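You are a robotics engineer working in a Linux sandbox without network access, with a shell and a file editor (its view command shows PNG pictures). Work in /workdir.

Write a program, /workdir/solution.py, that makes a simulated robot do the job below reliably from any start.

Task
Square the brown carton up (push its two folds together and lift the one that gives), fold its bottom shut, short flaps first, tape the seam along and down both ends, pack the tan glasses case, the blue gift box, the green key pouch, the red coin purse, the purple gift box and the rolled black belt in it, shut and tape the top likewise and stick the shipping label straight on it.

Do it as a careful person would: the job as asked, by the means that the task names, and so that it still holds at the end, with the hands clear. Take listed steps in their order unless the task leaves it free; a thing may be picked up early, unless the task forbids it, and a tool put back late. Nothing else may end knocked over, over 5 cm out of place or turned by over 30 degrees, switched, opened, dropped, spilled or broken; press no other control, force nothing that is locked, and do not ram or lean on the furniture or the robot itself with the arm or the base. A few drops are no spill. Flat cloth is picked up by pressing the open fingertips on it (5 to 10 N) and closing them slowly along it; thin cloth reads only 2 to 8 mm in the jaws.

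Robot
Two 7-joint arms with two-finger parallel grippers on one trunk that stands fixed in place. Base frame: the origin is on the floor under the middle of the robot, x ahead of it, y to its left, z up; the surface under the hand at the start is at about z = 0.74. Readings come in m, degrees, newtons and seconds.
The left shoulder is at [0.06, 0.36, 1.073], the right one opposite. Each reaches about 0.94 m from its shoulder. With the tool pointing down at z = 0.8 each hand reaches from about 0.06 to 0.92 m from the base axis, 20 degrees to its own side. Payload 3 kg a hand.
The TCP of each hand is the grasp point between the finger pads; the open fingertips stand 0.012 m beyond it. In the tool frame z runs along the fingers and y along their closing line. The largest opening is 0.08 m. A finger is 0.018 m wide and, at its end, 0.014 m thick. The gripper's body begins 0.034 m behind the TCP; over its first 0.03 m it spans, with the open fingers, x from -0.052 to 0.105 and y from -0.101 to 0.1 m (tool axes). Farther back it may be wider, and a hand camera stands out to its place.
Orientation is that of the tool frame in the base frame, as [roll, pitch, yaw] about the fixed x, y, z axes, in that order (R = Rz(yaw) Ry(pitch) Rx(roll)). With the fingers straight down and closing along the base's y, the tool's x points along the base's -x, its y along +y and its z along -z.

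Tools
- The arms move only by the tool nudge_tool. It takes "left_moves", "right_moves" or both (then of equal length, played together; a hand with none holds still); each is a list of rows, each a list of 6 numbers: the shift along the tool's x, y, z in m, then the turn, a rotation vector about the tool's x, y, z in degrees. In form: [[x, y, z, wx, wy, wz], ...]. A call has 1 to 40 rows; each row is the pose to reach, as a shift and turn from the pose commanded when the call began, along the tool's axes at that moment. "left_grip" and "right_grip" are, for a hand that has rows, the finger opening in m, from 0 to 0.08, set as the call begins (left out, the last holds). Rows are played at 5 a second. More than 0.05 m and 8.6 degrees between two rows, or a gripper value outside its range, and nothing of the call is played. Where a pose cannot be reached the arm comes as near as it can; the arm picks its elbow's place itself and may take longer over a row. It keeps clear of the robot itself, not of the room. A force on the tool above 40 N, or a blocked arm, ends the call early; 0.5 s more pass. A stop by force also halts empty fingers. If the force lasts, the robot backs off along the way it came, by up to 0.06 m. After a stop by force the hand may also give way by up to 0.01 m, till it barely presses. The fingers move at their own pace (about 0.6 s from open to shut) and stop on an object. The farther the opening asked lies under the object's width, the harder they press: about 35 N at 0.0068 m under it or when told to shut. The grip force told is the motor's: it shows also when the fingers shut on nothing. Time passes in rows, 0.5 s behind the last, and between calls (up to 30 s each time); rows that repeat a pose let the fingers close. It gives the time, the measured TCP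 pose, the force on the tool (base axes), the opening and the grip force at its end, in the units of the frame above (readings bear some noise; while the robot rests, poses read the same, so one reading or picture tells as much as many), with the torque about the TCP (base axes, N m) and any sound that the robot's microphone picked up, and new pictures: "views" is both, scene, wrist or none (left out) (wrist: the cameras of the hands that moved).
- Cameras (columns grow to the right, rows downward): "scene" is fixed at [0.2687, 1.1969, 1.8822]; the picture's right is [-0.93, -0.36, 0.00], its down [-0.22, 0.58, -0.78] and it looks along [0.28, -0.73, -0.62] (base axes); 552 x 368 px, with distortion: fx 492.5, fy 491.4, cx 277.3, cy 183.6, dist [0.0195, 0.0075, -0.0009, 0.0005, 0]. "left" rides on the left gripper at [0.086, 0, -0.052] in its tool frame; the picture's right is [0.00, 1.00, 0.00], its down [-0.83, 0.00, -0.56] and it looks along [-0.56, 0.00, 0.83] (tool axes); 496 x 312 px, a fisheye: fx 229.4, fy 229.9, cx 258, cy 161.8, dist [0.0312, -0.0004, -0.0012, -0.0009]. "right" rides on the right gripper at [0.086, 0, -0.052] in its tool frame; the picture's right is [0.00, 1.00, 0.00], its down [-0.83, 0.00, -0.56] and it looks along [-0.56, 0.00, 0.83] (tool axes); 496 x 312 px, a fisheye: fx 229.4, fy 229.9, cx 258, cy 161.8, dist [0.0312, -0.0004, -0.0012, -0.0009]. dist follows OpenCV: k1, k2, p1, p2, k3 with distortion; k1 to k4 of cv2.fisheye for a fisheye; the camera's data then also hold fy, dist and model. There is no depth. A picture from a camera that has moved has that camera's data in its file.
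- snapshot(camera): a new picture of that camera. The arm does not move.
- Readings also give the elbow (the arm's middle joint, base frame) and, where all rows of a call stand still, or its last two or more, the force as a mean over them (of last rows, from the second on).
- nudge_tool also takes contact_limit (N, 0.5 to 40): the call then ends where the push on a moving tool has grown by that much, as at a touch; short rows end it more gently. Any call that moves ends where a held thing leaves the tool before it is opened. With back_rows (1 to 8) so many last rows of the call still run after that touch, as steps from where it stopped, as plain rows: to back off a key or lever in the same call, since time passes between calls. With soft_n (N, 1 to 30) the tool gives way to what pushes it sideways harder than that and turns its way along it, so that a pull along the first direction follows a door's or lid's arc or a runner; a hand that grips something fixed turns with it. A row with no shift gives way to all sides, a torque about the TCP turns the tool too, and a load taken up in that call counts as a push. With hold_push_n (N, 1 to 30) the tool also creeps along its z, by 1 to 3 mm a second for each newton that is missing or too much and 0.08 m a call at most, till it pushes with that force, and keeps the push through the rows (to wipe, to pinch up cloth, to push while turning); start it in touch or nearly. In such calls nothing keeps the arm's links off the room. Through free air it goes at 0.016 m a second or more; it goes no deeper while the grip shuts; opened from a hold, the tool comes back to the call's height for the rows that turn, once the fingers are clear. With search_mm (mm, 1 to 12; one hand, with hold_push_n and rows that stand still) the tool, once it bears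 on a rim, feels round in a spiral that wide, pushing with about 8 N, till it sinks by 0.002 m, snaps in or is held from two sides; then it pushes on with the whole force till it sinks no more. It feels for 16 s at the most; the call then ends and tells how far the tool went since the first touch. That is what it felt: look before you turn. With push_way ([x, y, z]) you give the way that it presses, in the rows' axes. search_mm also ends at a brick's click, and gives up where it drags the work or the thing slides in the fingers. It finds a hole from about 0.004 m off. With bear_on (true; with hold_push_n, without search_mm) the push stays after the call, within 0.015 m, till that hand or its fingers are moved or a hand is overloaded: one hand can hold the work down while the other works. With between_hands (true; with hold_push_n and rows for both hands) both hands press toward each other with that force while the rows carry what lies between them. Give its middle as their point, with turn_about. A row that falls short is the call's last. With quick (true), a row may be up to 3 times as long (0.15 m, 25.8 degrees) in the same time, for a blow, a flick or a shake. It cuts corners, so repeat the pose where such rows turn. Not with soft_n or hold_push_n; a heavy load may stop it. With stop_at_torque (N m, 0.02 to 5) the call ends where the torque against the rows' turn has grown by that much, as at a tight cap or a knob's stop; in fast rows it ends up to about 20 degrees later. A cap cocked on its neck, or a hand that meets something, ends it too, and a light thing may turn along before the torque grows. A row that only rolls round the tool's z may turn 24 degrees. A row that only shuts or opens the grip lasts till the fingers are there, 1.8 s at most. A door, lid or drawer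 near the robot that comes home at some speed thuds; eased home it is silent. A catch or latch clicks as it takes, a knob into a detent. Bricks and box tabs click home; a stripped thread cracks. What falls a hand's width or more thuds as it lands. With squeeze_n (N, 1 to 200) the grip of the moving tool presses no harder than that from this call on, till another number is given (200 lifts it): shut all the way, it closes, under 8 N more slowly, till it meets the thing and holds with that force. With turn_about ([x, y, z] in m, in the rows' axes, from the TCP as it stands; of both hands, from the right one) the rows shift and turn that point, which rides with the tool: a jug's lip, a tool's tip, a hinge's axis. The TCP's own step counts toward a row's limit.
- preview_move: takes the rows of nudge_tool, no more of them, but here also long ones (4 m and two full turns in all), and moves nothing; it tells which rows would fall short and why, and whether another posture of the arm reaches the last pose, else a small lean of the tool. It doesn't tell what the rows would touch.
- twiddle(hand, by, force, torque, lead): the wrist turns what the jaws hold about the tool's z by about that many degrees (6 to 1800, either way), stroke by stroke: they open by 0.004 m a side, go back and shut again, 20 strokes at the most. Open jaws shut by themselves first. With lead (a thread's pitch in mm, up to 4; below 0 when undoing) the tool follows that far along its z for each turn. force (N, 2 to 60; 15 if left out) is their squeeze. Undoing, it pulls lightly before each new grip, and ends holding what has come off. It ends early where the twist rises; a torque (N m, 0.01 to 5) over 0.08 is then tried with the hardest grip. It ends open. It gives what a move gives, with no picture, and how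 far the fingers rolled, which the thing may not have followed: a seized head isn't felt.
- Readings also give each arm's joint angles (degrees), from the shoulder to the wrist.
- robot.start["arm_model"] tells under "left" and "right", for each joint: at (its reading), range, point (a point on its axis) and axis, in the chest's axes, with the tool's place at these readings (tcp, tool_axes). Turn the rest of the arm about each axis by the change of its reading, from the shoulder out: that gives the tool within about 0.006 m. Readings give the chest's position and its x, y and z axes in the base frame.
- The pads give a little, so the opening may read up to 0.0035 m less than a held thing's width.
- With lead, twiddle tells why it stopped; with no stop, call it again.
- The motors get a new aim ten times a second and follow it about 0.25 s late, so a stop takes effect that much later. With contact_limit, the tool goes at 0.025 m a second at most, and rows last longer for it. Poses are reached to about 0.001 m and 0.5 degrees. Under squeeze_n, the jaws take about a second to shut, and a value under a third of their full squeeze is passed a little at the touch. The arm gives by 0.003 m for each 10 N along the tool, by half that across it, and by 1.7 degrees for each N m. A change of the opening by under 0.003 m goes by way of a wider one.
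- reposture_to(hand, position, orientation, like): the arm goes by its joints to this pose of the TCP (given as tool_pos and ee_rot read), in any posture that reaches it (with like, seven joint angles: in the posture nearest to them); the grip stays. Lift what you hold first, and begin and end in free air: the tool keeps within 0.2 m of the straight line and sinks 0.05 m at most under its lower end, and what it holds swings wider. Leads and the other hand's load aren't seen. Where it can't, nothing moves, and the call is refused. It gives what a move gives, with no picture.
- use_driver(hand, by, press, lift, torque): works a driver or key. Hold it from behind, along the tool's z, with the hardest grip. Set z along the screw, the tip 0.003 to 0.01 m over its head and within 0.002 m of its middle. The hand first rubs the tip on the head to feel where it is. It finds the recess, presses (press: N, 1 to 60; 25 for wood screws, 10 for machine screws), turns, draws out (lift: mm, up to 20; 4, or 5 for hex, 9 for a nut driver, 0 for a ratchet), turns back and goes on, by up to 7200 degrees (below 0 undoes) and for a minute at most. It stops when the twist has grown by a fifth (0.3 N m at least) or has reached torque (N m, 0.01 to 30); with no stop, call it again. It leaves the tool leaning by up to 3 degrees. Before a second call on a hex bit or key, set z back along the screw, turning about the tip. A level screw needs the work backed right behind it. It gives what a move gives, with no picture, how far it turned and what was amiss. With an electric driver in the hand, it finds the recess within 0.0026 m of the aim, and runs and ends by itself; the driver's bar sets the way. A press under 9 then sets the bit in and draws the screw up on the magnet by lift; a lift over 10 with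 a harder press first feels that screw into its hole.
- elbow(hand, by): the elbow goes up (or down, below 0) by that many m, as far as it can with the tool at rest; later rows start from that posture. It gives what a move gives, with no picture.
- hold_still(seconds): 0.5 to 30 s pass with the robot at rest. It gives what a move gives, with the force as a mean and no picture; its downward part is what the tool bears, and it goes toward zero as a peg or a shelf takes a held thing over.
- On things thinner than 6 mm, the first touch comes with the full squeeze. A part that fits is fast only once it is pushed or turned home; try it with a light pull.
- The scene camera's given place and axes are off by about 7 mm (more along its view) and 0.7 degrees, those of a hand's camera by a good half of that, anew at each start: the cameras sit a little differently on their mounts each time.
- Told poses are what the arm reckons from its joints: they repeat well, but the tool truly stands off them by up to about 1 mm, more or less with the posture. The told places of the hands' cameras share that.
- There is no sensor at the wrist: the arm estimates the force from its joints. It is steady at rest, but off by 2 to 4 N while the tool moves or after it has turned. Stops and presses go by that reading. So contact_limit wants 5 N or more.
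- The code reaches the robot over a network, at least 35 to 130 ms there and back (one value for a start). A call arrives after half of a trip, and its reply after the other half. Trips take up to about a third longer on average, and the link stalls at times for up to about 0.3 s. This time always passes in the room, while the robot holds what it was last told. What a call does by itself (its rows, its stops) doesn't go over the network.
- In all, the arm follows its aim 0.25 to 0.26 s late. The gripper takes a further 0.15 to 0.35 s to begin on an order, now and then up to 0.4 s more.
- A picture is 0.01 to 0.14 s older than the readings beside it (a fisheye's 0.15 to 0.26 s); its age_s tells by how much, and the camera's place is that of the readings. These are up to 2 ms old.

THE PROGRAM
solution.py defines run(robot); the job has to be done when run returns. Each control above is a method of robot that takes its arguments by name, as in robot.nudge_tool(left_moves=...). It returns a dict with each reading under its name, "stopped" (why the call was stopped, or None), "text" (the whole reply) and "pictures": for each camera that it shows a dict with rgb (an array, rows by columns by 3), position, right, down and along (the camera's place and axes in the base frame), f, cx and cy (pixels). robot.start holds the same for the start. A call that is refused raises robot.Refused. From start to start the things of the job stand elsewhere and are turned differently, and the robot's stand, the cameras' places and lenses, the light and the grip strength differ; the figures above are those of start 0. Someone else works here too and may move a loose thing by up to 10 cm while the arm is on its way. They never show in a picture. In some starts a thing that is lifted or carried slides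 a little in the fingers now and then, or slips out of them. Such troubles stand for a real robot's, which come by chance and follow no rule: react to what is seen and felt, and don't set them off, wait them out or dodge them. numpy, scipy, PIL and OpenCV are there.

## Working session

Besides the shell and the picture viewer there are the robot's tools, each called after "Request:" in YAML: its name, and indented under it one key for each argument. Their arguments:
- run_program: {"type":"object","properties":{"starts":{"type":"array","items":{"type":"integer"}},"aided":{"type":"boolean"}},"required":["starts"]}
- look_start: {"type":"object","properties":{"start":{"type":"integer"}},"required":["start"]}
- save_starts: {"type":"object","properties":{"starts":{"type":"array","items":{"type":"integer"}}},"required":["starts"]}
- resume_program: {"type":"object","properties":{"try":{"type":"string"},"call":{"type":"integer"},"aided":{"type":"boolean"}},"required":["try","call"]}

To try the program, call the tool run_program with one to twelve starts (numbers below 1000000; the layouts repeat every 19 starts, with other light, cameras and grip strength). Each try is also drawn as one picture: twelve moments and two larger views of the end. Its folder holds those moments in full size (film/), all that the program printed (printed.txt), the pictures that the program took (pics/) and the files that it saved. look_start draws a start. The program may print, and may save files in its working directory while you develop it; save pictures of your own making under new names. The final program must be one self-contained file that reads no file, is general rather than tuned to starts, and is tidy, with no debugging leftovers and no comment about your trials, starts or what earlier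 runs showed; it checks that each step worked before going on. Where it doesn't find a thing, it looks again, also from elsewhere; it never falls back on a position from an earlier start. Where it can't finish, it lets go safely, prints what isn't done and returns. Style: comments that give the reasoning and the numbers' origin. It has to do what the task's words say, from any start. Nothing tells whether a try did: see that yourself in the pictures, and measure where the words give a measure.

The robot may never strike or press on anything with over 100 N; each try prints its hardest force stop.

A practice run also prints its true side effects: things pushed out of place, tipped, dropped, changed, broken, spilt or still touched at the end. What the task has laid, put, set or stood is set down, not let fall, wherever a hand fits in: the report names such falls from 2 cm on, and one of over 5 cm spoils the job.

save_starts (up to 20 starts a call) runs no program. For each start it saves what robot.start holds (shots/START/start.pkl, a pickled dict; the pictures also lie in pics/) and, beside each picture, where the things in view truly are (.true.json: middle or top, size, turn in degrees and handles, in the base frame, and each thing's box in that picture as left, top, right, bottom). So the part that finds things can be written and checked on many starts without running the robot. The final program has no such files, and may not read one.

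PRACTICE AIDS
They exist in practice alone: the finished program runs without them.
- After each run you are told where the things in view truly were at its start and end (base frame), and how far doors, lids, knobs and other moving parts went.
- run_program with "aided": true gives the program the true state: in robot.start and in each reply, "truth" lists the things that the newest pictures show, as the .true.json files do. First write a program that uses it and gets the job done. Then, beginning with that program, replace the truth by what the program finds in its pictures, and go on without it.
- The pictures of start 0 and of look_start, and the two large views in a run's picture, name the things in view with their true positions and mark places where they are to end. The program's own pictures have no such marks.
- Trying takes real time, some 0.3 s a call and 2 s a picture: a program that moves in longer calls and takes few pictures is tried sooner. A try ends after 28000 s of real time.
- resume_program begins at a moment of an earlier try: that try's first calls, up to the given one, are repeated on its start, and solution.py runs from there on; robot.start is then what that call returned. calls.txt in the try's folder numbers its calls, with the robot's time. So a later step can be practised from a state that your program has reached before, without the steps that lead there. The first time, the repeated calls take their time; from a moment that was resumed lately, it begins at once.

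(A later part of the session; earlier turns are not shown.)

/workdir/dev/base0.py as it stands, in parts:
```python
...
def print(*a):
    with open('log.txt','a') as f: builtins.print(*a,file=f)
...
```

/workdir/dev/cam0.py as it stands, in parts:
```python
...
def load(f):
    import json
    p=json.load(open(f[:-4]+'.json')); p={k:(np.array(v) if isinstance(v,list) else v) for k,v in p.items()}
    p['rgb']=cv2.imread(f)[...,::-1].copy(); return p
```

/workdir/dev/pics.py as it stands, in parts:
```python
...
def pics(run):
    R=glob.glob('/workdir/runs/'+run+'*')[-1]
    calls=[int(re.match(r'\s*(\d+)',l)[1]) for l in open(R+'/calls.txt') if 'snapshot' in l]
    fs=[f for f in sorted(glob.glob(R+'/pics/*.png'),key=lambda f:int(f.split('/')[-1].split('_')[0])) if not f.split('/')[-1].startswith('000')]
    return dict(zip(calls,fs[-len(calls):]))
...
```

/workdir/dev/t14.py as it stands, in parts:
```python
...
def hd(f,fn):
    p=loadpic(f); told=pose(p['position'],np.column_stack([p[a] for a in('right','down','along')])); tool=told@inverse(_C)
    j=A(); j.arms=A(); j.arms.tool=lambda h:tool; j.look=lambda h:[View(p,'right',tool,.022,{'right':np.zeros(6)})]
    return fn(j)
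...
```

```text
truly, parts that move: brown carton back bottom flap turns from 90 (shut) to 0 (open) degrees: 0 at the start, 0 to 90.2 on the way, 90 at the end; brown carton back wall turns from 90 (shut) to 0 (open) degrees: 178 at the start, 48.1 to 178 on the way, 91.8 at the end; brown carton left bottom flap turns from 90 (shut) to 0 (open) degrees: 0 at the start, 0 to 150.2 on the way, 89.7 at the end; brown carton left wall turns from 90 (shut) to 0 (open) degrees: 2 at the start, 2 to 131.9 on the way, 88.2 at the end; brown carton front bottom flap turns from 90 (shut) to 0 (open) degrees: 0 at the start, 0 to 90.3 on the way, 90 at the end; brown carton back top flap turns from 90 (shut) to 0 (open) degrees: 0 at the start, -67.5 to 90.1 on the way, 89.9 at the end; brown carton front top flap turns from 90 (shut) to 0 (open) degrees: 0 at the start, -67.5 to 90.3 on the way, 90.2 at the end; brown carton left top flap turns from 90 (shut) to 0 (open) degrees: 0 at the start, -68.6 to 142.7 on the way, 89.9 at the end
Done.

start 340: the program ran to its end; ended at 1229 s after 442 calls; force stops 0; side effects: none; picture: runs/079_start340/film.png
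truly, at the start (base frame, m): tan glasses case middle [0.674, 0.571, 0.756], turned -76.0 degrees; brown carton inside top [0.662, 0.206, 0.828], turned -95.0 degrees; blue gift box middle [0.893, -0.335, 0.751], turned 131.0 degrees; green key pouch middle [0.629, -0.357, 0.751], turned 39.0 degrees; red coin purse middle [0.938, 0.274, 0.752], turned -107.0 degrees; purple gift box middle [0.747, -0.323, 0.754], turned -83.0 degrees; rolled black belt middle [0.69, 0.435, 0.755], turned -145.0 degrees; shipping label middle [0.857, 0.453, 0.815], turned -75.0 degrees; brown carton right bottom flap middle [0.599, 0.005, 0.745], turned to -0.0 degrees (shut 90.0, open 0.0); brown carton back bottom flap middle [0.599, 0.041, 0.752], turned to 0.0 degrees (shut 90.0, open 0.0); brown carton back wall middle [0.692, 0.033, 0.752], turned to 178.0 degrees (shut 90.0, open 0.0); brown carton front bottom flap middle [0.613, 0.21, 0.742], turned to 0.0 degrees (shut 90.0, open 0.0); brown carton back top flap middle [0.786, 0.024, 0.752], turned to 0.0 degrees (shut 90.0, open 0.0); red tape gun middle [0.797, -0.169, 0.769], turned -4.0 degrees; brown carton left bottom flap middle [0.62, 0.245, 0.749], turned to 0.0 degrees (shut 90.0, open 0.0)
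truly, at the end (base frame, m): brown carton middle [0.628, -0.04, 0.792], turned 170.0 degrees; shipping label middle [0.633, 0.003, 0.845], turned -99.0 degrees; brown carton back top flap middle [0.646, 0.09, 0.843], turned to 90.0 degrees (shut 90.0, open 0.0); brown carton back wall middle [0.653, 0.132, 0.792], turned to 91.8 degrees (shut 90.0, open 0.0); brown carton right top flap middle [0.563, 0.061, 0.839], turned to 89.9 degrees (shut 90.0, open 0.0); brown carton right wall middle [0.52, 0.068, 0.792], turned to 88.2 degrees (shut 90.0, open 0.0)
truly, parts that move: brown carton right bottom flap turns from 90 (shut) to 0 (open) degrees: -0 at the start, -0 to 149.9 on the way, 89.7 at the end; brown carton back bottom flap turns from 90 (shut) to 0 (open) degrees: 0 at the start, 0 to 90.3 on the way, 90 at the end; brown carton back wall turns from 90 (shut) to 0 (open) degrees: 178 at the start, 47.1 to 178 on the way, 91.8 at the end; brown carton front bottom flap turns from 90 (shut) to 0 (open) degrees: 0 at the start, 0 to 90.3 on the way, 90 at the end; brown carton back top flap turns from 90 (shut) to 0 (open) degrees: 0 at the start, -68.3 to 90.2 on the way, 90 at the end; brown carton left bottom flap turns from 90 (shut) to 0 (open) degrees: 0 at the start, 0 to 150.3 on the way, 89.7 at the end; brown carton left wall turns from 90 (shut) to 0 (open) degrees: 2 at the start, 2 to 132.9 on the way, 88.2 at the end; brown carton front top flap turns from 90 (shut) to 0 (open) degrees: 0 at the start, -68.1 to 90.3 on the way, 90.2 at the end
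Done.

start 341: the program ran to its end; ended at 1208 s after 447 calls; force stops 0; side effects: none; picture: runs/079_start341/film.png
truly, at the start (base frame, m): brown carton middle [0.738, 0.085, 0.742], turned -90.0 degrees; tan glasses case middle [0.811, 0.472, 0.756], turned -163.0 degrees; brown carton inside top [0.693, 0.085, 0.828], turned -90.0 degrees; blue gift box middle [0.788, -0.481, 0.751], turned 73.0 degrees; green key pouch middle [0.625, -0.495, 0.751], turned 34.0 degrees; red coin purse middle [0.627, 0.459, 0.752], turned -164.0 degrees; purple gift box middle [0.894, -0.499, 0.754], turned -22.0 degrees; rolled black belt middle [0.625, 0.331, 0.755], turned 91.0 degrees; shipping label middle [0.848, 0.35, 0.815], turned -90.0 degrees; brown carton back bottom flap middle [0.644, -0.085, 0.752], turned to 0.0 degrees (shut 90.0, open 0.0); brown carton right bottom flap middle [0.648, -0.12, 0.745], turned to -0.0 degrees (shut 90.0, open 0.0); brown carton left bottom flap middle [0.648, 0.12, 0.749], turned to 0.0 degrees (shut 90.0, open 0.0); brown carton left wall middle [0.738, 0.12, 0.749], turned to 2.0 degrees (shut 90.0, open 0.0); brown carton back wall middle [0.738, -0.085, 0.752], turned to 178.0 degrees (shut 90.0, open 0.0); brown carton right wall middle [0.738, -0.12, 0.745], turned to 2.0 degrees (shut 90.0, open 0.0); brown carton front bottom flap middle [0.644, 0.085, 0.742], turned to 0.0 degrees (shut 90.0, open 0.0)
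truly, at the end (base frame, m): brown carton middle [0.633, -0.089, 0.792], turned 168.0 degrees; shipping label middle [0.643, -0.048, 0.845], turned -102.0 degrees; red tape gun middle [0.747, -0.296, 0.769], turned 0.0 degrees; brown carton front top flap middle [0.642, -0.047, 0.843], turned to 90.2 degrees (shut 90.0, open 0.0); brown carton back top flap middle [0.655, 0.04, 0.843], turned to 89.9 degrees (shut 90.0, open 0.0); brown carton back wall middle [0.664, 0.082, 0.792], turned to 91.8 degrees (shut 90.0, open 0.0); brown carton right top flap middle [0.572, 0.014, 0.839], turned to 89.9 degrees (shut 90.0, open 0.0); label feeder middle [0.874, 0.35, 0.777], turned -90.0 degrees
truly, parts that move: brown carton back bottom flap turns from 90 (shut) to 0 (open) degrees: 0 at the start, 0 to 90.1 on the way, 90 at the end; brown carton right bottom flap turns from 90 (shut) to 0 (open) degrees: -0 at the start, -0 to 150 on the way, 89.7 at the end; brown carton left bottom flap turns from 90 (shut) to 0 (open) degrees: 0 at the start, 0 to 150.8 on the way, 89.7 at the end; brown carton left wall turns from 90 (shut) to 0 (open) degrees: 2 at the start, 2 to 131.9 on the way, 88.2 at the end; brown carton back wall turns from 90 (shut) to 0 (open) degrees: 178 at the start, 48.1 to 178 on the way, 91.8 at the end; brown carton right wall turns from 90 (shut) to 0 (open) degrees: 2 at the start, 2 to 131.9 on the way, 88.2 at the end; brown carton front bottom flap turns from 90 (shut) to 0 (open) degrees: 0 at the start, 0 to 90.3 on the way, 90 at the end; brown carton left top flap turns from 90 (shut) to 0 (open) degrees: 0 at the start, -68.5 to 142.8 on the way, 89.9 at the end
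Done.

start 342: the program ran to its end; ended at 1265 s after 482 calls; force stops 0; side effects: none; picture: runs/079_start342/film.png
truly, at the start (base frame, m): brown carton middle [0.708, -0.007, 0.742], turned -105.0 degrees; tan glasses case middle [0.753, 0.232, 0.756], turned 85.0 degrees; brown carton inside top [0.665, 0.004, 0.828], turned -105.0 degrees; blue gift box middle [0.856, -0.623, 0.751], turned 150.0 degrees; green key pouch middle [0.818, -0.505, 0.751], turned -62.0 degrees; red coin purse middle [0.904, -0.104, 0.752], turned -137.0 degrees; purple gift box middle [0.62, -0.58, 0.754], turned 58.0 degrees; rolled black belt middle [0.667, 0.213, 0.755], turned -47.0 degrees; shipping label middle [0.876, 0.267, 0.815], turned -102.0 degrees; brown carton left bottom flap middle [0.63, 0.05, 0.749], turned to 0.0 degrees (shut 90.0, open 0.0); brown carton front bottom flap middle [0.617, 0.017, 0.742], turned to 0.0 degrees (shut 90.0, open 0.0); brown carton left wall middle [0.717, 0.027, 0.749], turned to 2.0 degrees (shut 90.0, open 0.0); brown carton back bottom flap middle [0.573, -0.147, 0.752], turned to 0.0 degrees (shut 90.0, open 0.0); brown carton left top flap middle [0.804, 0.004, 0.749], turned to 0.0 degrees (shut 90.0, open 0.0); brown carton front top flap middle [0.798, -0.031, 0.742], turned to 0.0 degrees (shut 90.0, open 0.0); brown carton back wall middle [0.664, -0.171, 0.752], turned to 178.0 degrees (shut 90.0, open 0.0)
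truly, at the end (base frame, m): brown carton middle [0.633, -0.087, 0.792], turned 163.0 degrees; shipping label middle [0.644, -0.043, 0.845], turned -107.0 degrees; red tape gun middle [0.78, -0.355, 0.769], turned -7.0 degrees; brown carton front top flap middle [0.646, -0.046, 0.843], turned to 90.2 degrees (shut 90.0, open 0.0); brown carton back top flap middle [0.666, 0.039, 0.843], turned to 89.9 degrees (shut 90.0, open 0.0); brown carton back wall middle [0.678, 0.081, 0.792], turned to 91.8 degrees (shut 90.0, open 0.0); brown carton right top flap middle [0.581, 0.021, 0.839], turned to 89.9 degrees (shut 90.0, open 0.0)
truly, parts that move: brown carton left bottom flap turns from 90 (shut) to 0 (open) degrees: 0 at the start, 0 to 151.4 on the way, 89.7 at the end; brown carton front bottom flap turns from 90 (shut) to 0 (open) degrees: 0 at the start, -0.1 to 90.3 on the way, 90 at the end; brown carton left wall turns from 90 (shut) to 0 (open) degrees: 2 at the start, 2 to 132.3 on the way, 88.2 at the end; brown carton back bottom flap turns from 90 (shut) to 0 (open) degrees: 0 at the start, 0 to 90.1 on the way, 90 at the end; brown carton left top flap turns from 90 (shut) to 0 (open) degrees: 0 at the start, -68.9 to 142.7 on the way, 89.9 at the end; brown carton front top flap turns from 90 (shut) to 0 (open) degrees: 0 at the start, -68.2 to 90.3 on the way, 90.2 at the end; brown carton back wall turns from 90 (shut) to 0 (open) degrees: 178 at the start, 47.7 to 178 on the way, 91.8 at the end; brown carton back top flap turns from 90 (shut) to 0 (open) degrees: 0 at the start, -67.3 to 90.1 on the way, 89.9 at the end
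Done.

start 346: the program ran to its end; ended at 953 s after 404 calls; force stops 0; side effects: none; picture: runs/079_start346/film.png
truly, at the start (base frame, m): brown carton middle [0.652, 0.251, 0.742], turned -68.0 degrees; tan glasses case middle [0.719, 0.694, 0.756], turned -99.0 degrees; brown carton inside top [0.61, 0.234, 0.828], turned -68.0 degrees; blue gift box middle [0.772, -0.292, 0.751], turned 25.0 degrees; green key pouch middle [0.603, -0.247, 0.751], turned -114.0 degrees; red coin purse middle [0.626, 0.457, 0.752], turned 143.0 degrees; purple gift box middle [0.926, -0.238, 0.754], turned 44.0 degrees; rolled black belt middle [0.87, 0.68, 0.755], turned 101.0 degrees; shipping label middle [0.839, 0.538, 0.815], turned -97.0 degrees; red tape gun middle [0.755, -0.088, 0.769], turned -8.0 degrees; brown carton back bottom flap middle [0.629, 0.058, 0.752], turned to 0.0 degrees (shut 90.0, open 0.0); brown carton back wall middle [0.716, 0.093, 0.752], turned to 178.0 degrees (shut 90.0, open 0.0); brown carton back top flap middle [0.803, 0.129, 0.752], turned to 0.0 degrees (shut 90.0, open 0.0)
truly, at the end (base frame, m): brown carton middle [0.513, 0.096, 0.792], turned 88.0 degrees; tan glasses case middle [0.599, 0.107, 0.76], turned 179.0 degrees; brown carton inside top [0.6, 0.093, 0.748], turned 88.0 degrees; blue gift box middle [0.603, 0.186, 0.758], turned -1.0 degrees; green key pouch middle [0.6, 0.045, 0.758], turned 179.0 degrees; red coin purse middle [0.597, 0.0, 0.759], turned -1.0 degrees; purple gift box middle [0.6, 0.097, 0.79], turned -2.0 degrees; rolled black belt middle [0.948, 0.732, 0.755], turned 107.0 degrees; shipping label middle [0.839, 0.538, 0.815], turned -97.0 degrees; brown carton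 right top flap middle [0.605, 0.24, 0.876], turned to -32.3 degrees (shut 90.0, open 0.0); brown carton right wall middle [0.605, 0.217, 0.792], turned to 88.2 degrees (shut 90.0, open 0.0); brown carton front top flap middle [0.49, 0.097, 0.879], turned to -32.5 degrees (shut 90.0, open 0.0); brown carton back top flap middle [0.71, 0.093, 0.88], turned to -32.3 degrees (shut 90.0, open 0.0); brown carton left top flap middle [0.594, -0.05, 0.876], turned to -32.6 degrees (shut 90.0, open 0.0); brown carton right bottom flap middle [0.604, 0.174, 0.746], turned to 89.9 degrees (shut 90.0, open 0.0); brown carton back wall middle [0.687, 0.094, 0.793], turned to 91.8 degrees (shut 90.0, open 0.0)
truly, parts that move: brown carton back bottom flap turns from 90 (shut) to 0 (open) degrees: 0 at the start, 0 to 90.1 on the way, 90 at the end; brown carton back wall turns from 90 (shut) to 0 (open) degrees: 178 at the start, 47.6 to 178 on the way, 91.8 at the end; brown carton back top flap turns from 90 (shut) to 0 (open) degrees: 0 at the start, -67.6 to 1.7 on the way, -32.3 at the end; brown carton left wall turns from 90 (shut) to 0 (open) degrees: 2 at the start, 2 to 132.4 on the way, 88.2 at the end; brown carton left top flap turns from 90 (shut) to 0 (open) degrees: 0 at the start, -68.7 to 0.1 on the way, -32.6 at the end; brown carton left bottom flap turns from 90 (shut) to 0 (open) degrees: 0 at the start, 0 to 150.3 on the way, 89.9 at the end; brown carton front bottom flap turns from 90 (shut) to 0 (open) degrees: 0 at the start, -0.2 to 90.3 on the way, 90.1 at the end; brown carton front top flap turns from 90 (shut) to 0 (open) degrees: 0 at the start, -68.2 to 1.1 on the way, -32.5 at the end
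Trying to pack the rolled black belt: the fingers cannot get at the rolled black belt.
Trying to pack the rolled black belt: the fingers cannot get at the rolled black belt.
Trying to pack the rolled black belt: the fingers cannot get at the rolled black belt.
Trying to pack the rolled black belt: the fingers cannot get at the rolled black belt.
Trying to pack the rolled black belt: the fingers cannot get at the rolled black belt.
Trying to pack the rolled black belt: the fingers cannot get at the rolled black belt.
Trying to pack the rolled black belt: the fingers cannot get at the rolled black belt.
Trying to pack the rolled black belt: the fingers cannot get at the rolled black belt.
Not done: pack the rolled black belt; fold the short top flaps; turn the top's seam to the robot; fold the long top flaps; tape the top; peel the label off its feeder; lay the label on the top; press the label on; take the hands away

start 349: the program ran to its end; ended at 1209 s after 459 calls; force stops 0; side effects: none; picture: runs/079_start349/film.png
truly, at the start (base frame, m): brown carton middle [0.648, 0.231, 0.742], turned -72.0 degrees; tan glasses case middle [0.84, 0.696, 0.756], turned -89.0 degrees; brown carton inside top [0.605, 0.217, 0.828], turned -72.0 degrees; blue gift box middle [0.772, -0.286, 0.751], turned -13.0 degrees; green key pouch middle [0.649, -0.262, 0.751], turned -54.0 degrees; red coin purse middle [0.608, 0.428, 0.752], turned -59.0 degrees; purple gift box middle [0.935, -0.232, 0.754], turned -110.0 degrees; rolled black belt middle [0.664, 0.572, 0.755], turned -11.0 degrees; shipping label middle [0.873, 0.543, 0.815], turned -118.0 degrees; brown carton back bottom flap middle [0.61, 0.04, 0.752], turned to 0.0 degrees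 (shut 90.0, open 0.0); brown carton back wall middle [0.699, 0.069, 0.752], turned to 178.0 degrees (shut 90.0, open 0.0); brown carton front bottom flap middle [0.558, 0.202, 0.742], turned to 0.0 degrees (shut 90.0, open 0.0); brown carton left bottom flap middle [0.552, 0.237, 0.749], turned to 0.0 degrees (shut 90.0, open 0.0); brown carton left wall middle [0.637, 0.264, 0.749], turned to 2.0 degrees (shut 90.0, open 0.0); red tape gun middle [0.768, -0.097, 0.769], turned 2.0 degrees; brown carton left top flap middle [0.723, 0.291, 0.749], turned to 0.0 degrees (shut 90.0, open 0.0)
truly, at the end (base frame, m): brown carton middle [0.624, 0.029, 0.792], turned 173.0 degrees; shipping label middle [0.625, 0.072, 0.845], turned -97.0 degrees; brown carton back top flap middle [0.634, 0.159, 0.843], turned to 90.1 degrees (shut 90.0, open 0.0); brown carton back wall middle [0.639, 0.202, 0.792], turned to 91.8 degrees (shut 90.0, open 0.0); brown carton right top flap middle [0.553, 0.126, 0.839], turned to 89.9 degrees (shut 90.0, open 0.0); brown carton right wall middle [0.51, 0.13, 0.792], turned to 88.2 degrees (shut 90.0, open 0.0); brown carton front top flap middle [0.629, 0.072, 0.843], turned to 90.2 degrees (shut 90.0, open 0.0); brown carton left top flap middle [0.709, 0.105, 0.839], turned to 89.9 degrees (shut 90.0, open 0.0); brown carton left wall middle [0.752, 0.101, 0.792], turned to 88.2 degrees (shut 90.0, open 0.0)
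truly, parts that move: brown carton back bottom flap turns from 90 (shut) to 0 (open) degrees: 0 at the start, 0 to 90.3 on the way, 90 at the end; brown carton back wall turns from 90 (shut) to 0 (open) degrees: 178 at the start, 48.2 to 178 on the way, 91.8 at the end; brown carton front bottom flap turns from 90 (shut) to 0 (open) degrees: 0 at the start, -0.1 to 90.3 on the way, 90 at the end; brown carton left bottom flap turns from 90 (shut) to 0 (open) degrees: 0 at the start, 0 to 150 on the way, 89.7 at the end; brown carton left wall turns from 90 (shut) to 0 (open) degrees: 2 at the start, 2 to 131.8 on the way, 88.2 at the end; brown carton left top flap turns from 90 (shut) to 0 (open) degrees: 0 at the start, -68.4 to 142.8 on the way, 89.9 at the end; brown carton front top flap turns from 90 (shut) to 0 (open) degrees: 0 at the start, -67.4 to 90.3 on the way, 90.2 at the end; brown carton right bottom flap turns from 90 (shut) to 0 (open) degrees: -0 at the start, -0 to 150.2 on the way, 89.7 at the end
Done.
```

```bash
cd /workdir && cat dev/pics.py dev/mont.py && ls runs/079_start333 && ls runs/079_start333/pics | wc -l && ls runs/079_start333/film && head -20 runs/079_start333/calls.txt
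```

```text
#!/usr/bin/env python3
# pics.py run call... -> picture files of these snapshot calls
import sys,glob,re
def pics(run):
    R=glob.glob('/workdir/runs/'+run+'*')[-1]
    calls=[int(re.match(r'\s*(\d+)',l)[1]) for l in open(R+'/calls.txt') if 'snapshot' in l]
    fs=[f for f in sorted(glob.glob(R+'/pics/*.png'),key=lambda f:int(f.split('/')[-1].split('_')[0])) if not f.split('/')[-1].startswith('000')]
    return dict(zip(calls,fs[-len(calls):]))
if __name__=='__main__':
    P=pics(sys.argv[1]); print(*([P[int(c)] for c in sys.argv[2:]] if sys.argv[2:] else P))
import sys,glob,numpy as np,cv2
# usage: mont.py out scale cols files...   (wrist pictures are turned upright)
out,sc,cols=sys.argv[1],float(sys.argv[2]),int(sys.argv[3]); ims=[]
for f in sys.argv[4:]:
    im=cv2.imread(f)
    if ('_left' in f or '_right' in f) : im=im[::-1,::-1]
    im=cv2.resize(im,None,fx=sc,fy=sc,interpolation=cv2.INTER_CUBIC if sc>1 else cv2.INTER_AREA)
    cv2.putText(im,f.split('/')[-1][:-4],(5,16),0,0.55,(0,255,255),1,cv2.LINE_AA); ims.append(im)
H=max(i.shape[0] for i in ims);W=max(i.shape[1] for i in ims); rows=-(-len(ims)//cols)
M=np.zeros((rows*H,cols*W,3),np.uint8)
for k,im in enumerate(ims): M[k//cols*H:k//cols*H+im.shape[0],k%cols*W:k%cols*W+im.shape[1]]=im
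cv2.imwrite(out,M)
calls.txt
film
film.png
pics
printed.txt
solution.py
210
00_0s.png
01_67s.png
02_107s.png
03_152s.png
04_253s.png
05_331s.png
06_458s.png
07_572s.png
08_785s.png
09_1112s.png
10_1235s.png
11_1374s.png
1 3.0 s nudge_tool
2 3.1 s snapshot
3 3.4 s snapshot
4 6.6 s nudge_tool
5 6.7 s snapshot
6 6.9 s snapshot
7 11.7 s nudge_tool
8 11.8 s snapshot
9 12.1 s snapshot
10 42.0 s nudge_tool
11 42.1 s snapshot
12 42.3 s snapshot
13 45.6 s nudge_tool
14 47.8 s nudge_tool
15 49.6 s nudge_tool
16 50.6 s nudge_tool
17 53.6 s nudge_tool
18 53.7 s snapshot
19 53.9 s snapshot
20 66.9 s nudge_tool
```

View /workdir/runs/079_start333/film.png

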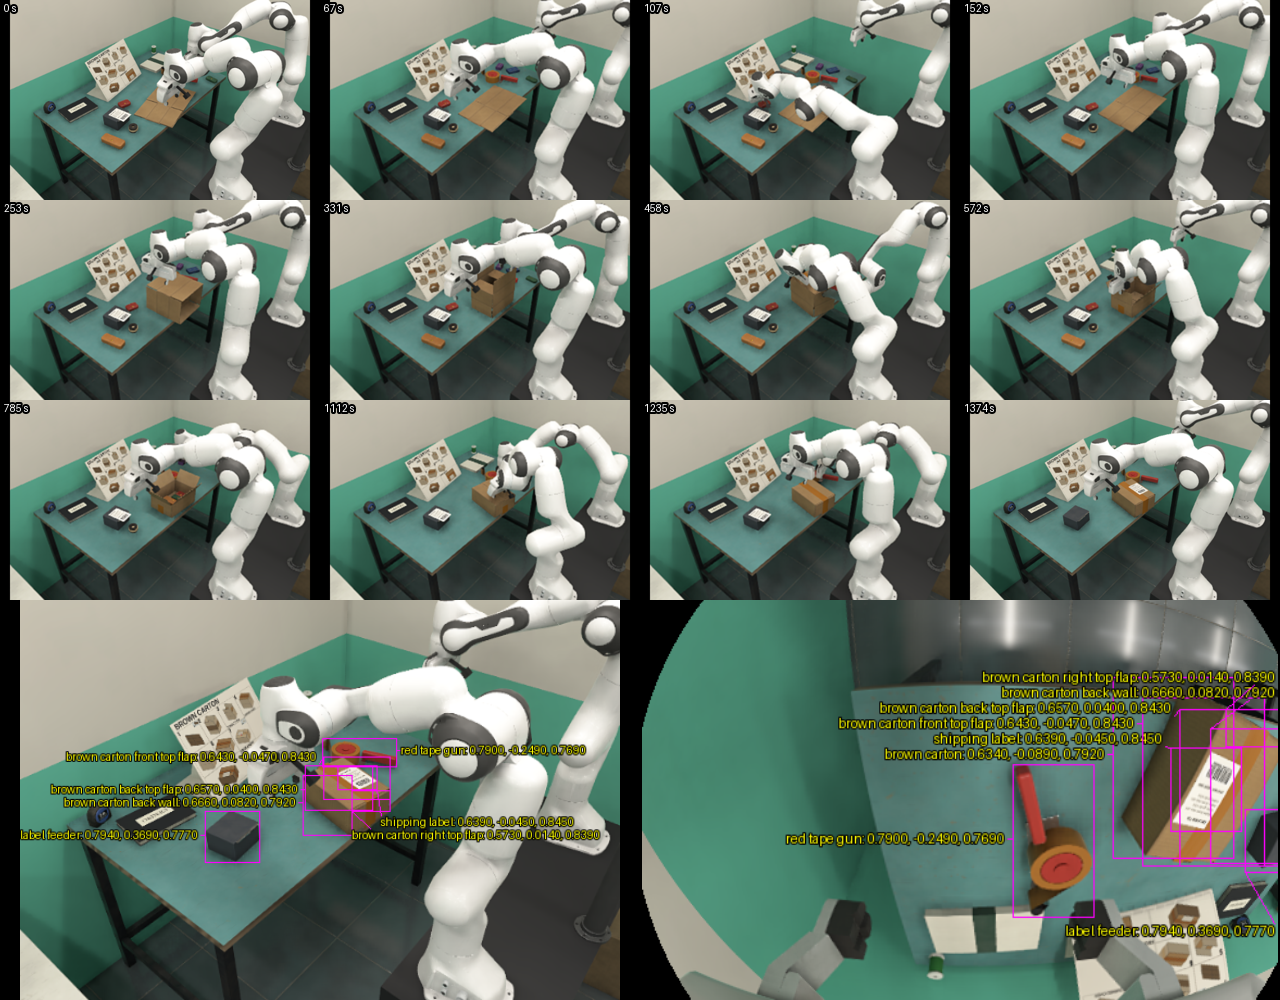

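```bash
cd /workdir && cat > dev/review.py <<'E'
#!/usr/bin/env python3
# review.py prefix out.png [starts...]: per run one row: bottom far, bottom near, packed, top far, top near, label
import sys,glob,json,numpy as np,cv2
rows=[]
for R in sorted(glob.glob('/workdir/runs/'+sys.argv[1]+'*')):
    if sys.argv[3:] and R.split('start')[-1] not in sys.argv[3:]: continue
    fs=sorted(glob.glob(R+'/pics/*.png'),key=lambda f:int(f.split('/')[-1].split('_')[0]))
    J=[json.load(open(f[:-4]+'.json')) for f in fs]
    idx=[i for i in range(len(fs)-1) if 'scene' not in fs[i] and J[i]['along'][0]<-0.1 and J[i]['position'][0]>0.72 and J[i+1]['position'][0]<0.42 and abs(J[i+1]['position'][2]-J[i]['position'][2]-0.03)<0.025]
    pick=[]
    for i in idx[:1]: pick+=[fs[i],fs[i+1]]
    for i in idx[1:][-1:]: pick+=[fs[i],fs[i+1]]
    pick+=[None]*(4-len(pick))+[fs[-1]]
    ims=[]
    for f in pick:
        im=np.zeros((312,496,3),np.uint8) if f is None else cv2.imread(f)[::-1,::-1]
        im=cv2.resize(np.ascontiguousarray(im[:,50:440]),None,fx=0.8,fy=0.8,interpolation=cv2.INTER_AREA)
        if f: cv2.putText(im,R.split('start')[-1]+' '+f.split('/')[-1][:-4],(5,14),0,0.45,(0,255,255),1,cv2.LINE_AA)
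        ims.append(im)
    rows.append(np.hstack(ims)); print(R,idx)
cv2.imwrite(sys.argv[2],np.vstack(rows))
E
cat runs/079_start333/pics/010_*.json | head -40; python3 dev/review.py 079 /tmp/r1.png 333 334 335 336 337 338;  python3 dev/review.py 079 /tmp/r2.png 339 340 341 342 346 349
```

```text
{"position": [0.7357, 0.4203, 1.1201], "right": [0.9849, -0.1731, -0.0025], "down": [-0.127, -0.7321, 0.6693], "along": [-0.1177, -0.6588, -0.743], "f": 229.4, "cx": 258.0, "cy": 161.8, "fy": 229.9, "dist": [0.0312, -0.0004, -0.0012, -0.0009], "model": "fisheye", "age_s": 0.195}/workdir/runs/079_start333 [39, 93]
/workdir/runs/079_start334 [33, 101]
/workdir/runs/079_start335 [41, 93]
/workdir/runs/079_start336 [45, 91]
/workdir/runs/079_start337 [33, 81]
/workdir/runs/079_start338 [39, 86]
/workdir/runs/079_start339 [33, 78]
/workdir/runs/079_start340 [35, 79]
/workdir/runs/079_start341 [33, 79]
/workdir/runs/079_start342 [41, 85]
/workdir/runs/079_start346 [35]
/workdir/runs/079_start349 [33, 81]
```

View /tmp/r1.png

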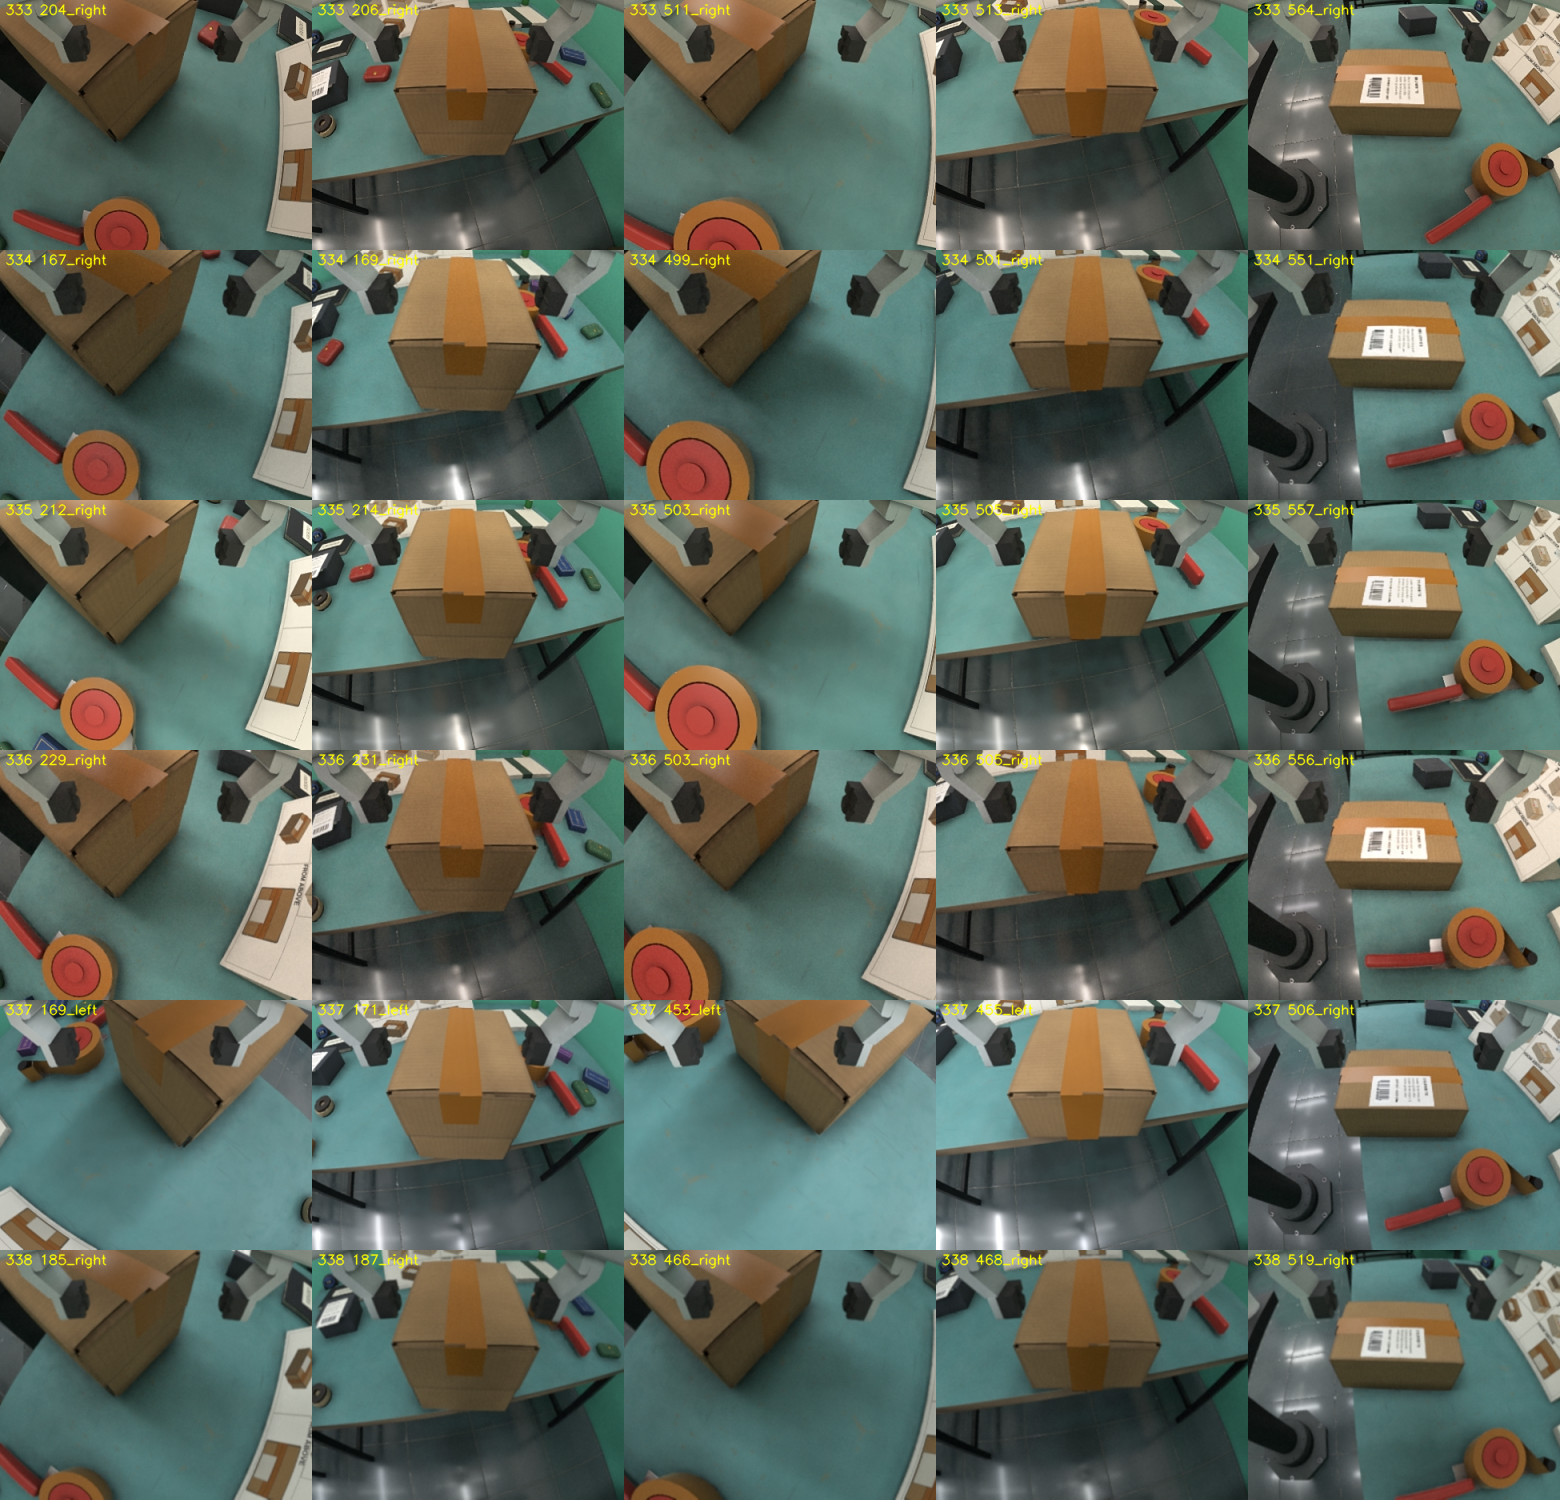

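View /tmp/r2.png

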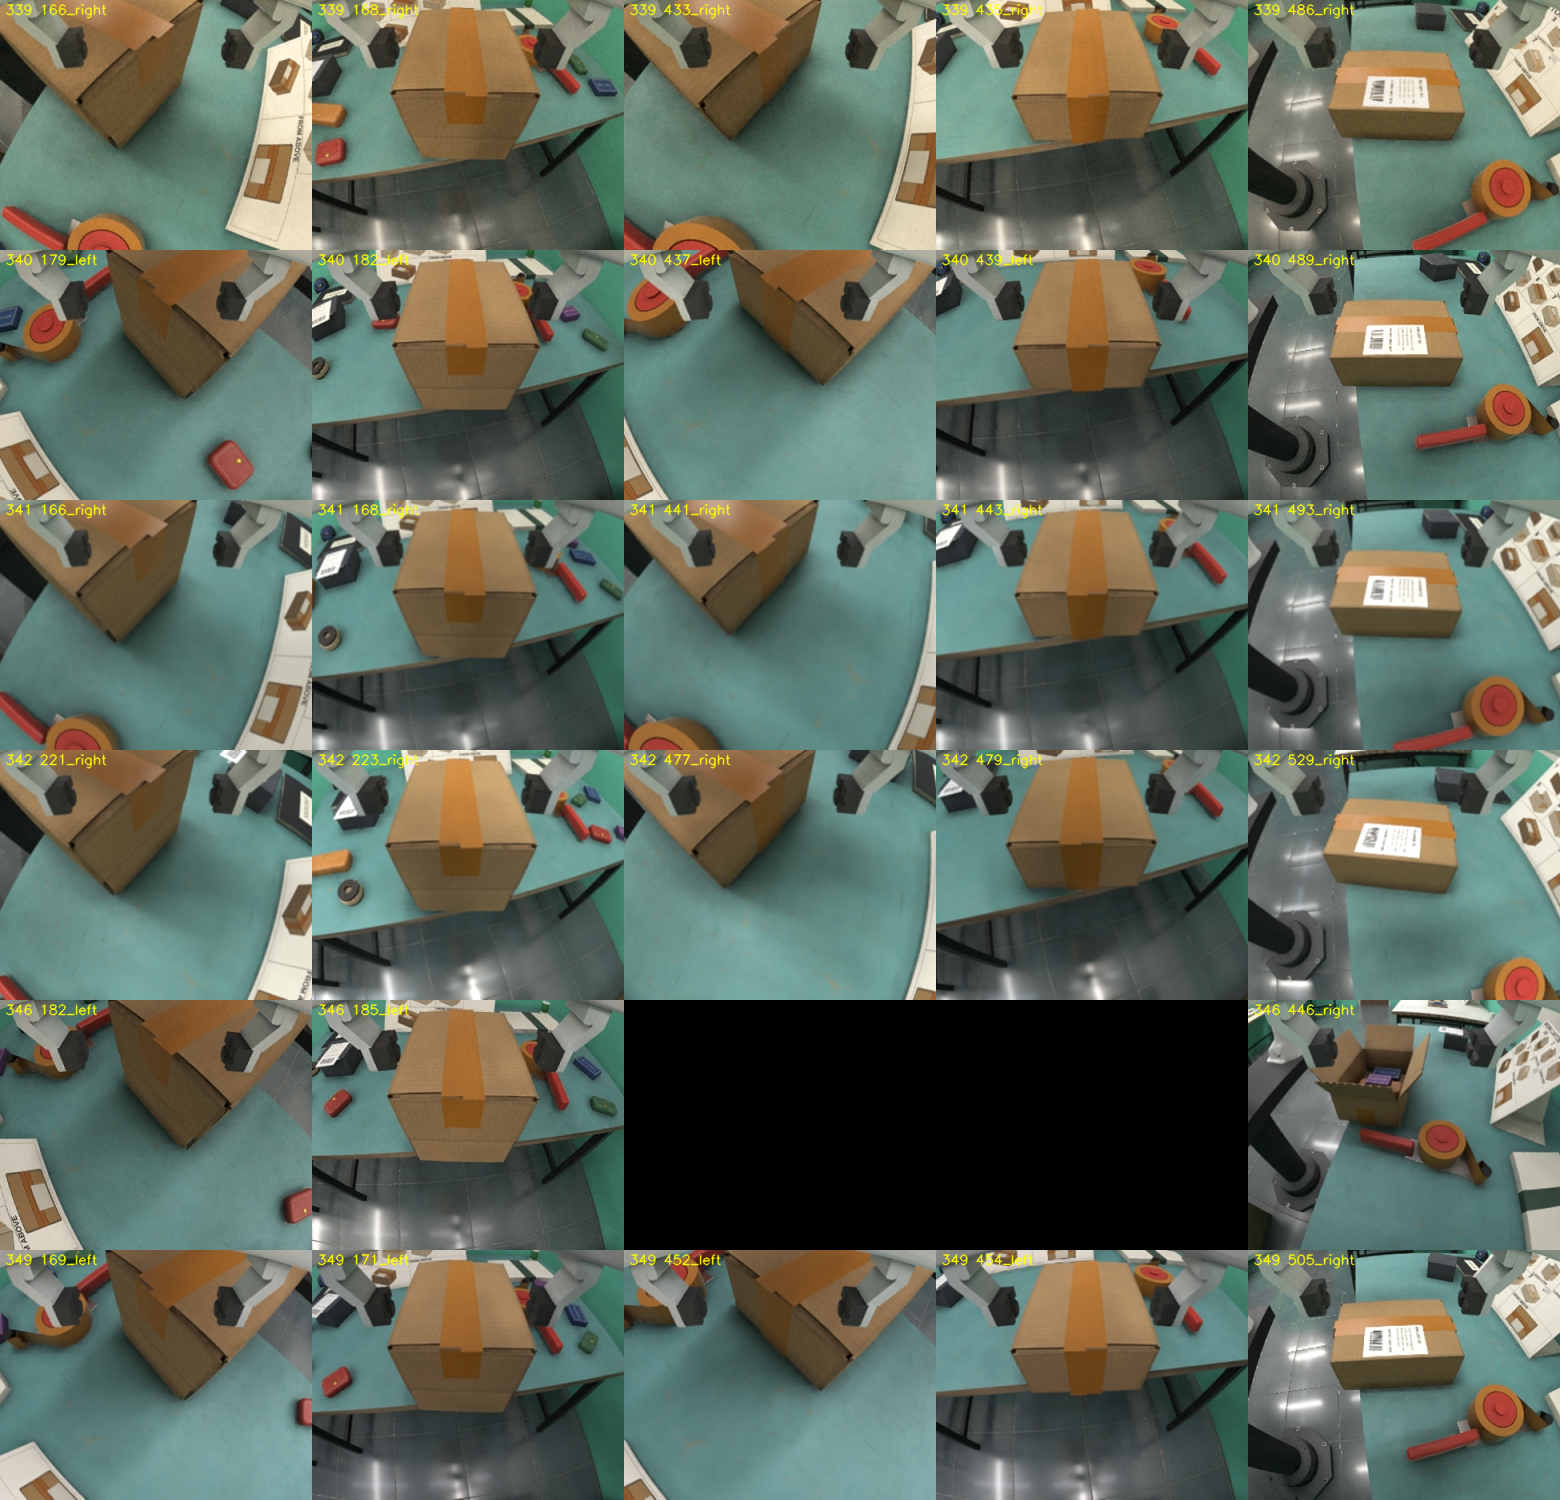

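```bash
cd /workdir && cp solution.py keep/final_079.py && python3 - <<'E'
import glob,json,sys
sys.path.insert(0,'dev')
from pics import pics
P=pics('079_start346')
for c,f in P.items():
    if c>280 and c<345:
        j=json.load(open(f[:-4]+'.json')); print(c,f.split('/')[-1],j['position'],j['along'])
E
sed -n 300,345p runs/079_start346/calls.txt | tr '\n' ';'
```

```text
281 319_right.png [0.7481, -0.3103, 0.903] [0.234, 0.2327, -0.944]
287 326_right.png [0.5372, 0.1004, 1.0829] [0.3292, 0.0003, -0.9443]
293 332_right.png [0.5363, 0.0961, 1.0825] [0.3267, -0.0139, -0.9451]
296 335_left.png [0.8733, 0.7128, 0.9311] [0.0397, -0.2808, -0.9589]
298 338_left.png [0.4559, 0.5008, 1.1188] [0.6744, -0.0004, -0.7383]
299 339_right.png [0.4568, -0.061, 1.1221] [0.6669, 0.005, -0.7452]
301 341_left.png [0.457, 0.1405, 1.1185] [0.6747, -0.0002, -0.7381]
302 342_right.png [0.4576, -0.4205, 1.1209] [0.6749, -0.0003, -0.738]
304 344_left.png [0.7358, 0.4212, 1.1199] [-0.1168, -0.6596, -0.7425]
305 345_right.png [0.736, -0.3312, 1.1211] [-0.1141, 0.6597, -0.7428]
309 349_left.png [0.5537, 0.3701, 1.1206] [0.1028, -0.5565, -0.8245]
310 350_right.png [0.5536, -0.1813, 1.121] [0.0937, 0.5513, -0.829]
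312 352_left.png [0.4571, 0.501, 1.1193] [0.6694, -0.0038, -0.7429]
313 353_right.png [0.4579, -0.0608, 1.1209] [0.6723, 0.0038, -0.7404]
315 355_left.png [0.4577, 0.1403, 1.1194] [0.6723, 0.0013, -0.7403]
316 356_right.png [0.4568, -0.4194, 1.12] [0.6745, -0.0026, -0.7383]
318 358_left.png [0.735, 0.4213, 1.1205] [-0.111, -0.6593, -0.7437]
319 359_right.png [0.7359, -0.3326, 1.1208] [-0.1151, 0.6639, -0.7389]
323 364_left.png [0.5544, 0.3695, 1.1196] [0.0994, -0.5523, -0.8277]
324 365_right.png [0.5565, -0.1813, 1.1223] [0.0992, 0.5522, -0.8278]
326 367_left.png [0.4578, 0.5007, 1.1194] [0.6756, -0.004, -0.7373]
327 368_right.png [0.4569, -0.0607, 1.1213] [0.6685, 0.002, -0.7438]
329 370_left.png [0.4569, 0.1401, 1.1196] [0.6706, -0.0016, -0.7418]
330 371_right.png [0.4579, -0.4204, 1.1205] [0.6748, 0.004, -0.7379]
332 373_left.png [0.7366, 0.4217, 1.1203] [-0.1186, -0.6567, -0.7448]
333 374_right.png [0.7366, -0.3327, 1.1205] [-0.1156, 0.6625, -0.7401]
336 377_left.png [0.5552, 0.369, 1.1205] [0.0986, -0.5547, -0.8262]
337 378_right.png [0.5555, -0.1804, 1.1222] [0.0984, 0.5555, -0.8257]
339 380_left.png [0.4564, 0.5012, 1.1193] [0.674, -0.001, -0.7387]
340 381_right.png [0.457, -0.0617, 1.1205] [0.6731, 0.0059, -0.7395]
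342 383_left.png [0.4579, 0.14, 1.1201] [0.6743, -0.0019, -0.7385]
343 384_right.png [0.4568, -0.4203, 1.1221] [0.6704, -0.0038, -0.7421]
300 757.3 s nudge_tool;301 757.4 s snapshot;302 757.7 s snapshot;303 762.4 s nudge_tool;304 762.5 s snapshot;305 762.8 s snapshot;306 768.0 s nudge_tool;307 769.2 s reposture_to;308 773.8 s nudge_tool;309 773.9 s snapshot;310 774.2 s snapshot;311 780.2 s nudge_tool;312 780.3 s snapshot;313 780.5 s snapshot;314 784.5 s nudge_tool;315 784.6 s snapshot;316 784.8 s snapshot;317 789.8 s nudge_tool;318 789.8 s snapshot;319 790.1 s snapshot;320 795.3 s nudge_tool;321 796.6 s reposture_to;322 802.0 s nudge_tool;323 802.1 s snapshot;324 802.4 s snapshot;325 808.0 s nudge_tool;326 808.2 s snapshot;327 808.4 s snapshot;328 811.6 s nudge_tool;329 811.7 s snapshot;330 811.9 s snapshot;331 816.7 s nudge_tool;332 816.8 s snapshot;333 817.0 s snapshot;334 822.0 s nudge_tool;335 826.6 s nudge_tool;336 826.7 s snapshot;337 827.0 s snapshot;338 832.6 s nudge_tool;339 832.8 s snapshot;340 833.0 s snapshot;341 836.1 s nudge_tool;342 836.2 s snapshot;343 836.5 s snapshot;344 841.2 s nudge_tool;345 841.3 s snapshot;
```

```bash
cd /workdir && R=runs/079_start346/pics; ls $R | sed -n 1,8p | tr '\n' ' '; ls $R/*.png | grep -E '/(29|30|31)[0-9]_' | tr '\n' ' '; python3 dev/mont.py /tmp/m.png 1.3 2 $(ls $R/00[1-4]_left.png | head -1) $(ls $R/30*_left.png | head -1) $R/335_left.png $R/338_left.png
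```

```text
000_left.json 000_left.png 000_right.json 000_right.png 000_scene.json 000_scene.png 002_left.json 002_left.png runs/079_start346/pics/290_left.png runs/079_start346/pics/296_left.png runs/079_start346/pics/302_left.png runs/079_start346/pics/306_right.png runs/079_start346/pics/316_right.png runs/079_start346/pics/319_right.png 
```

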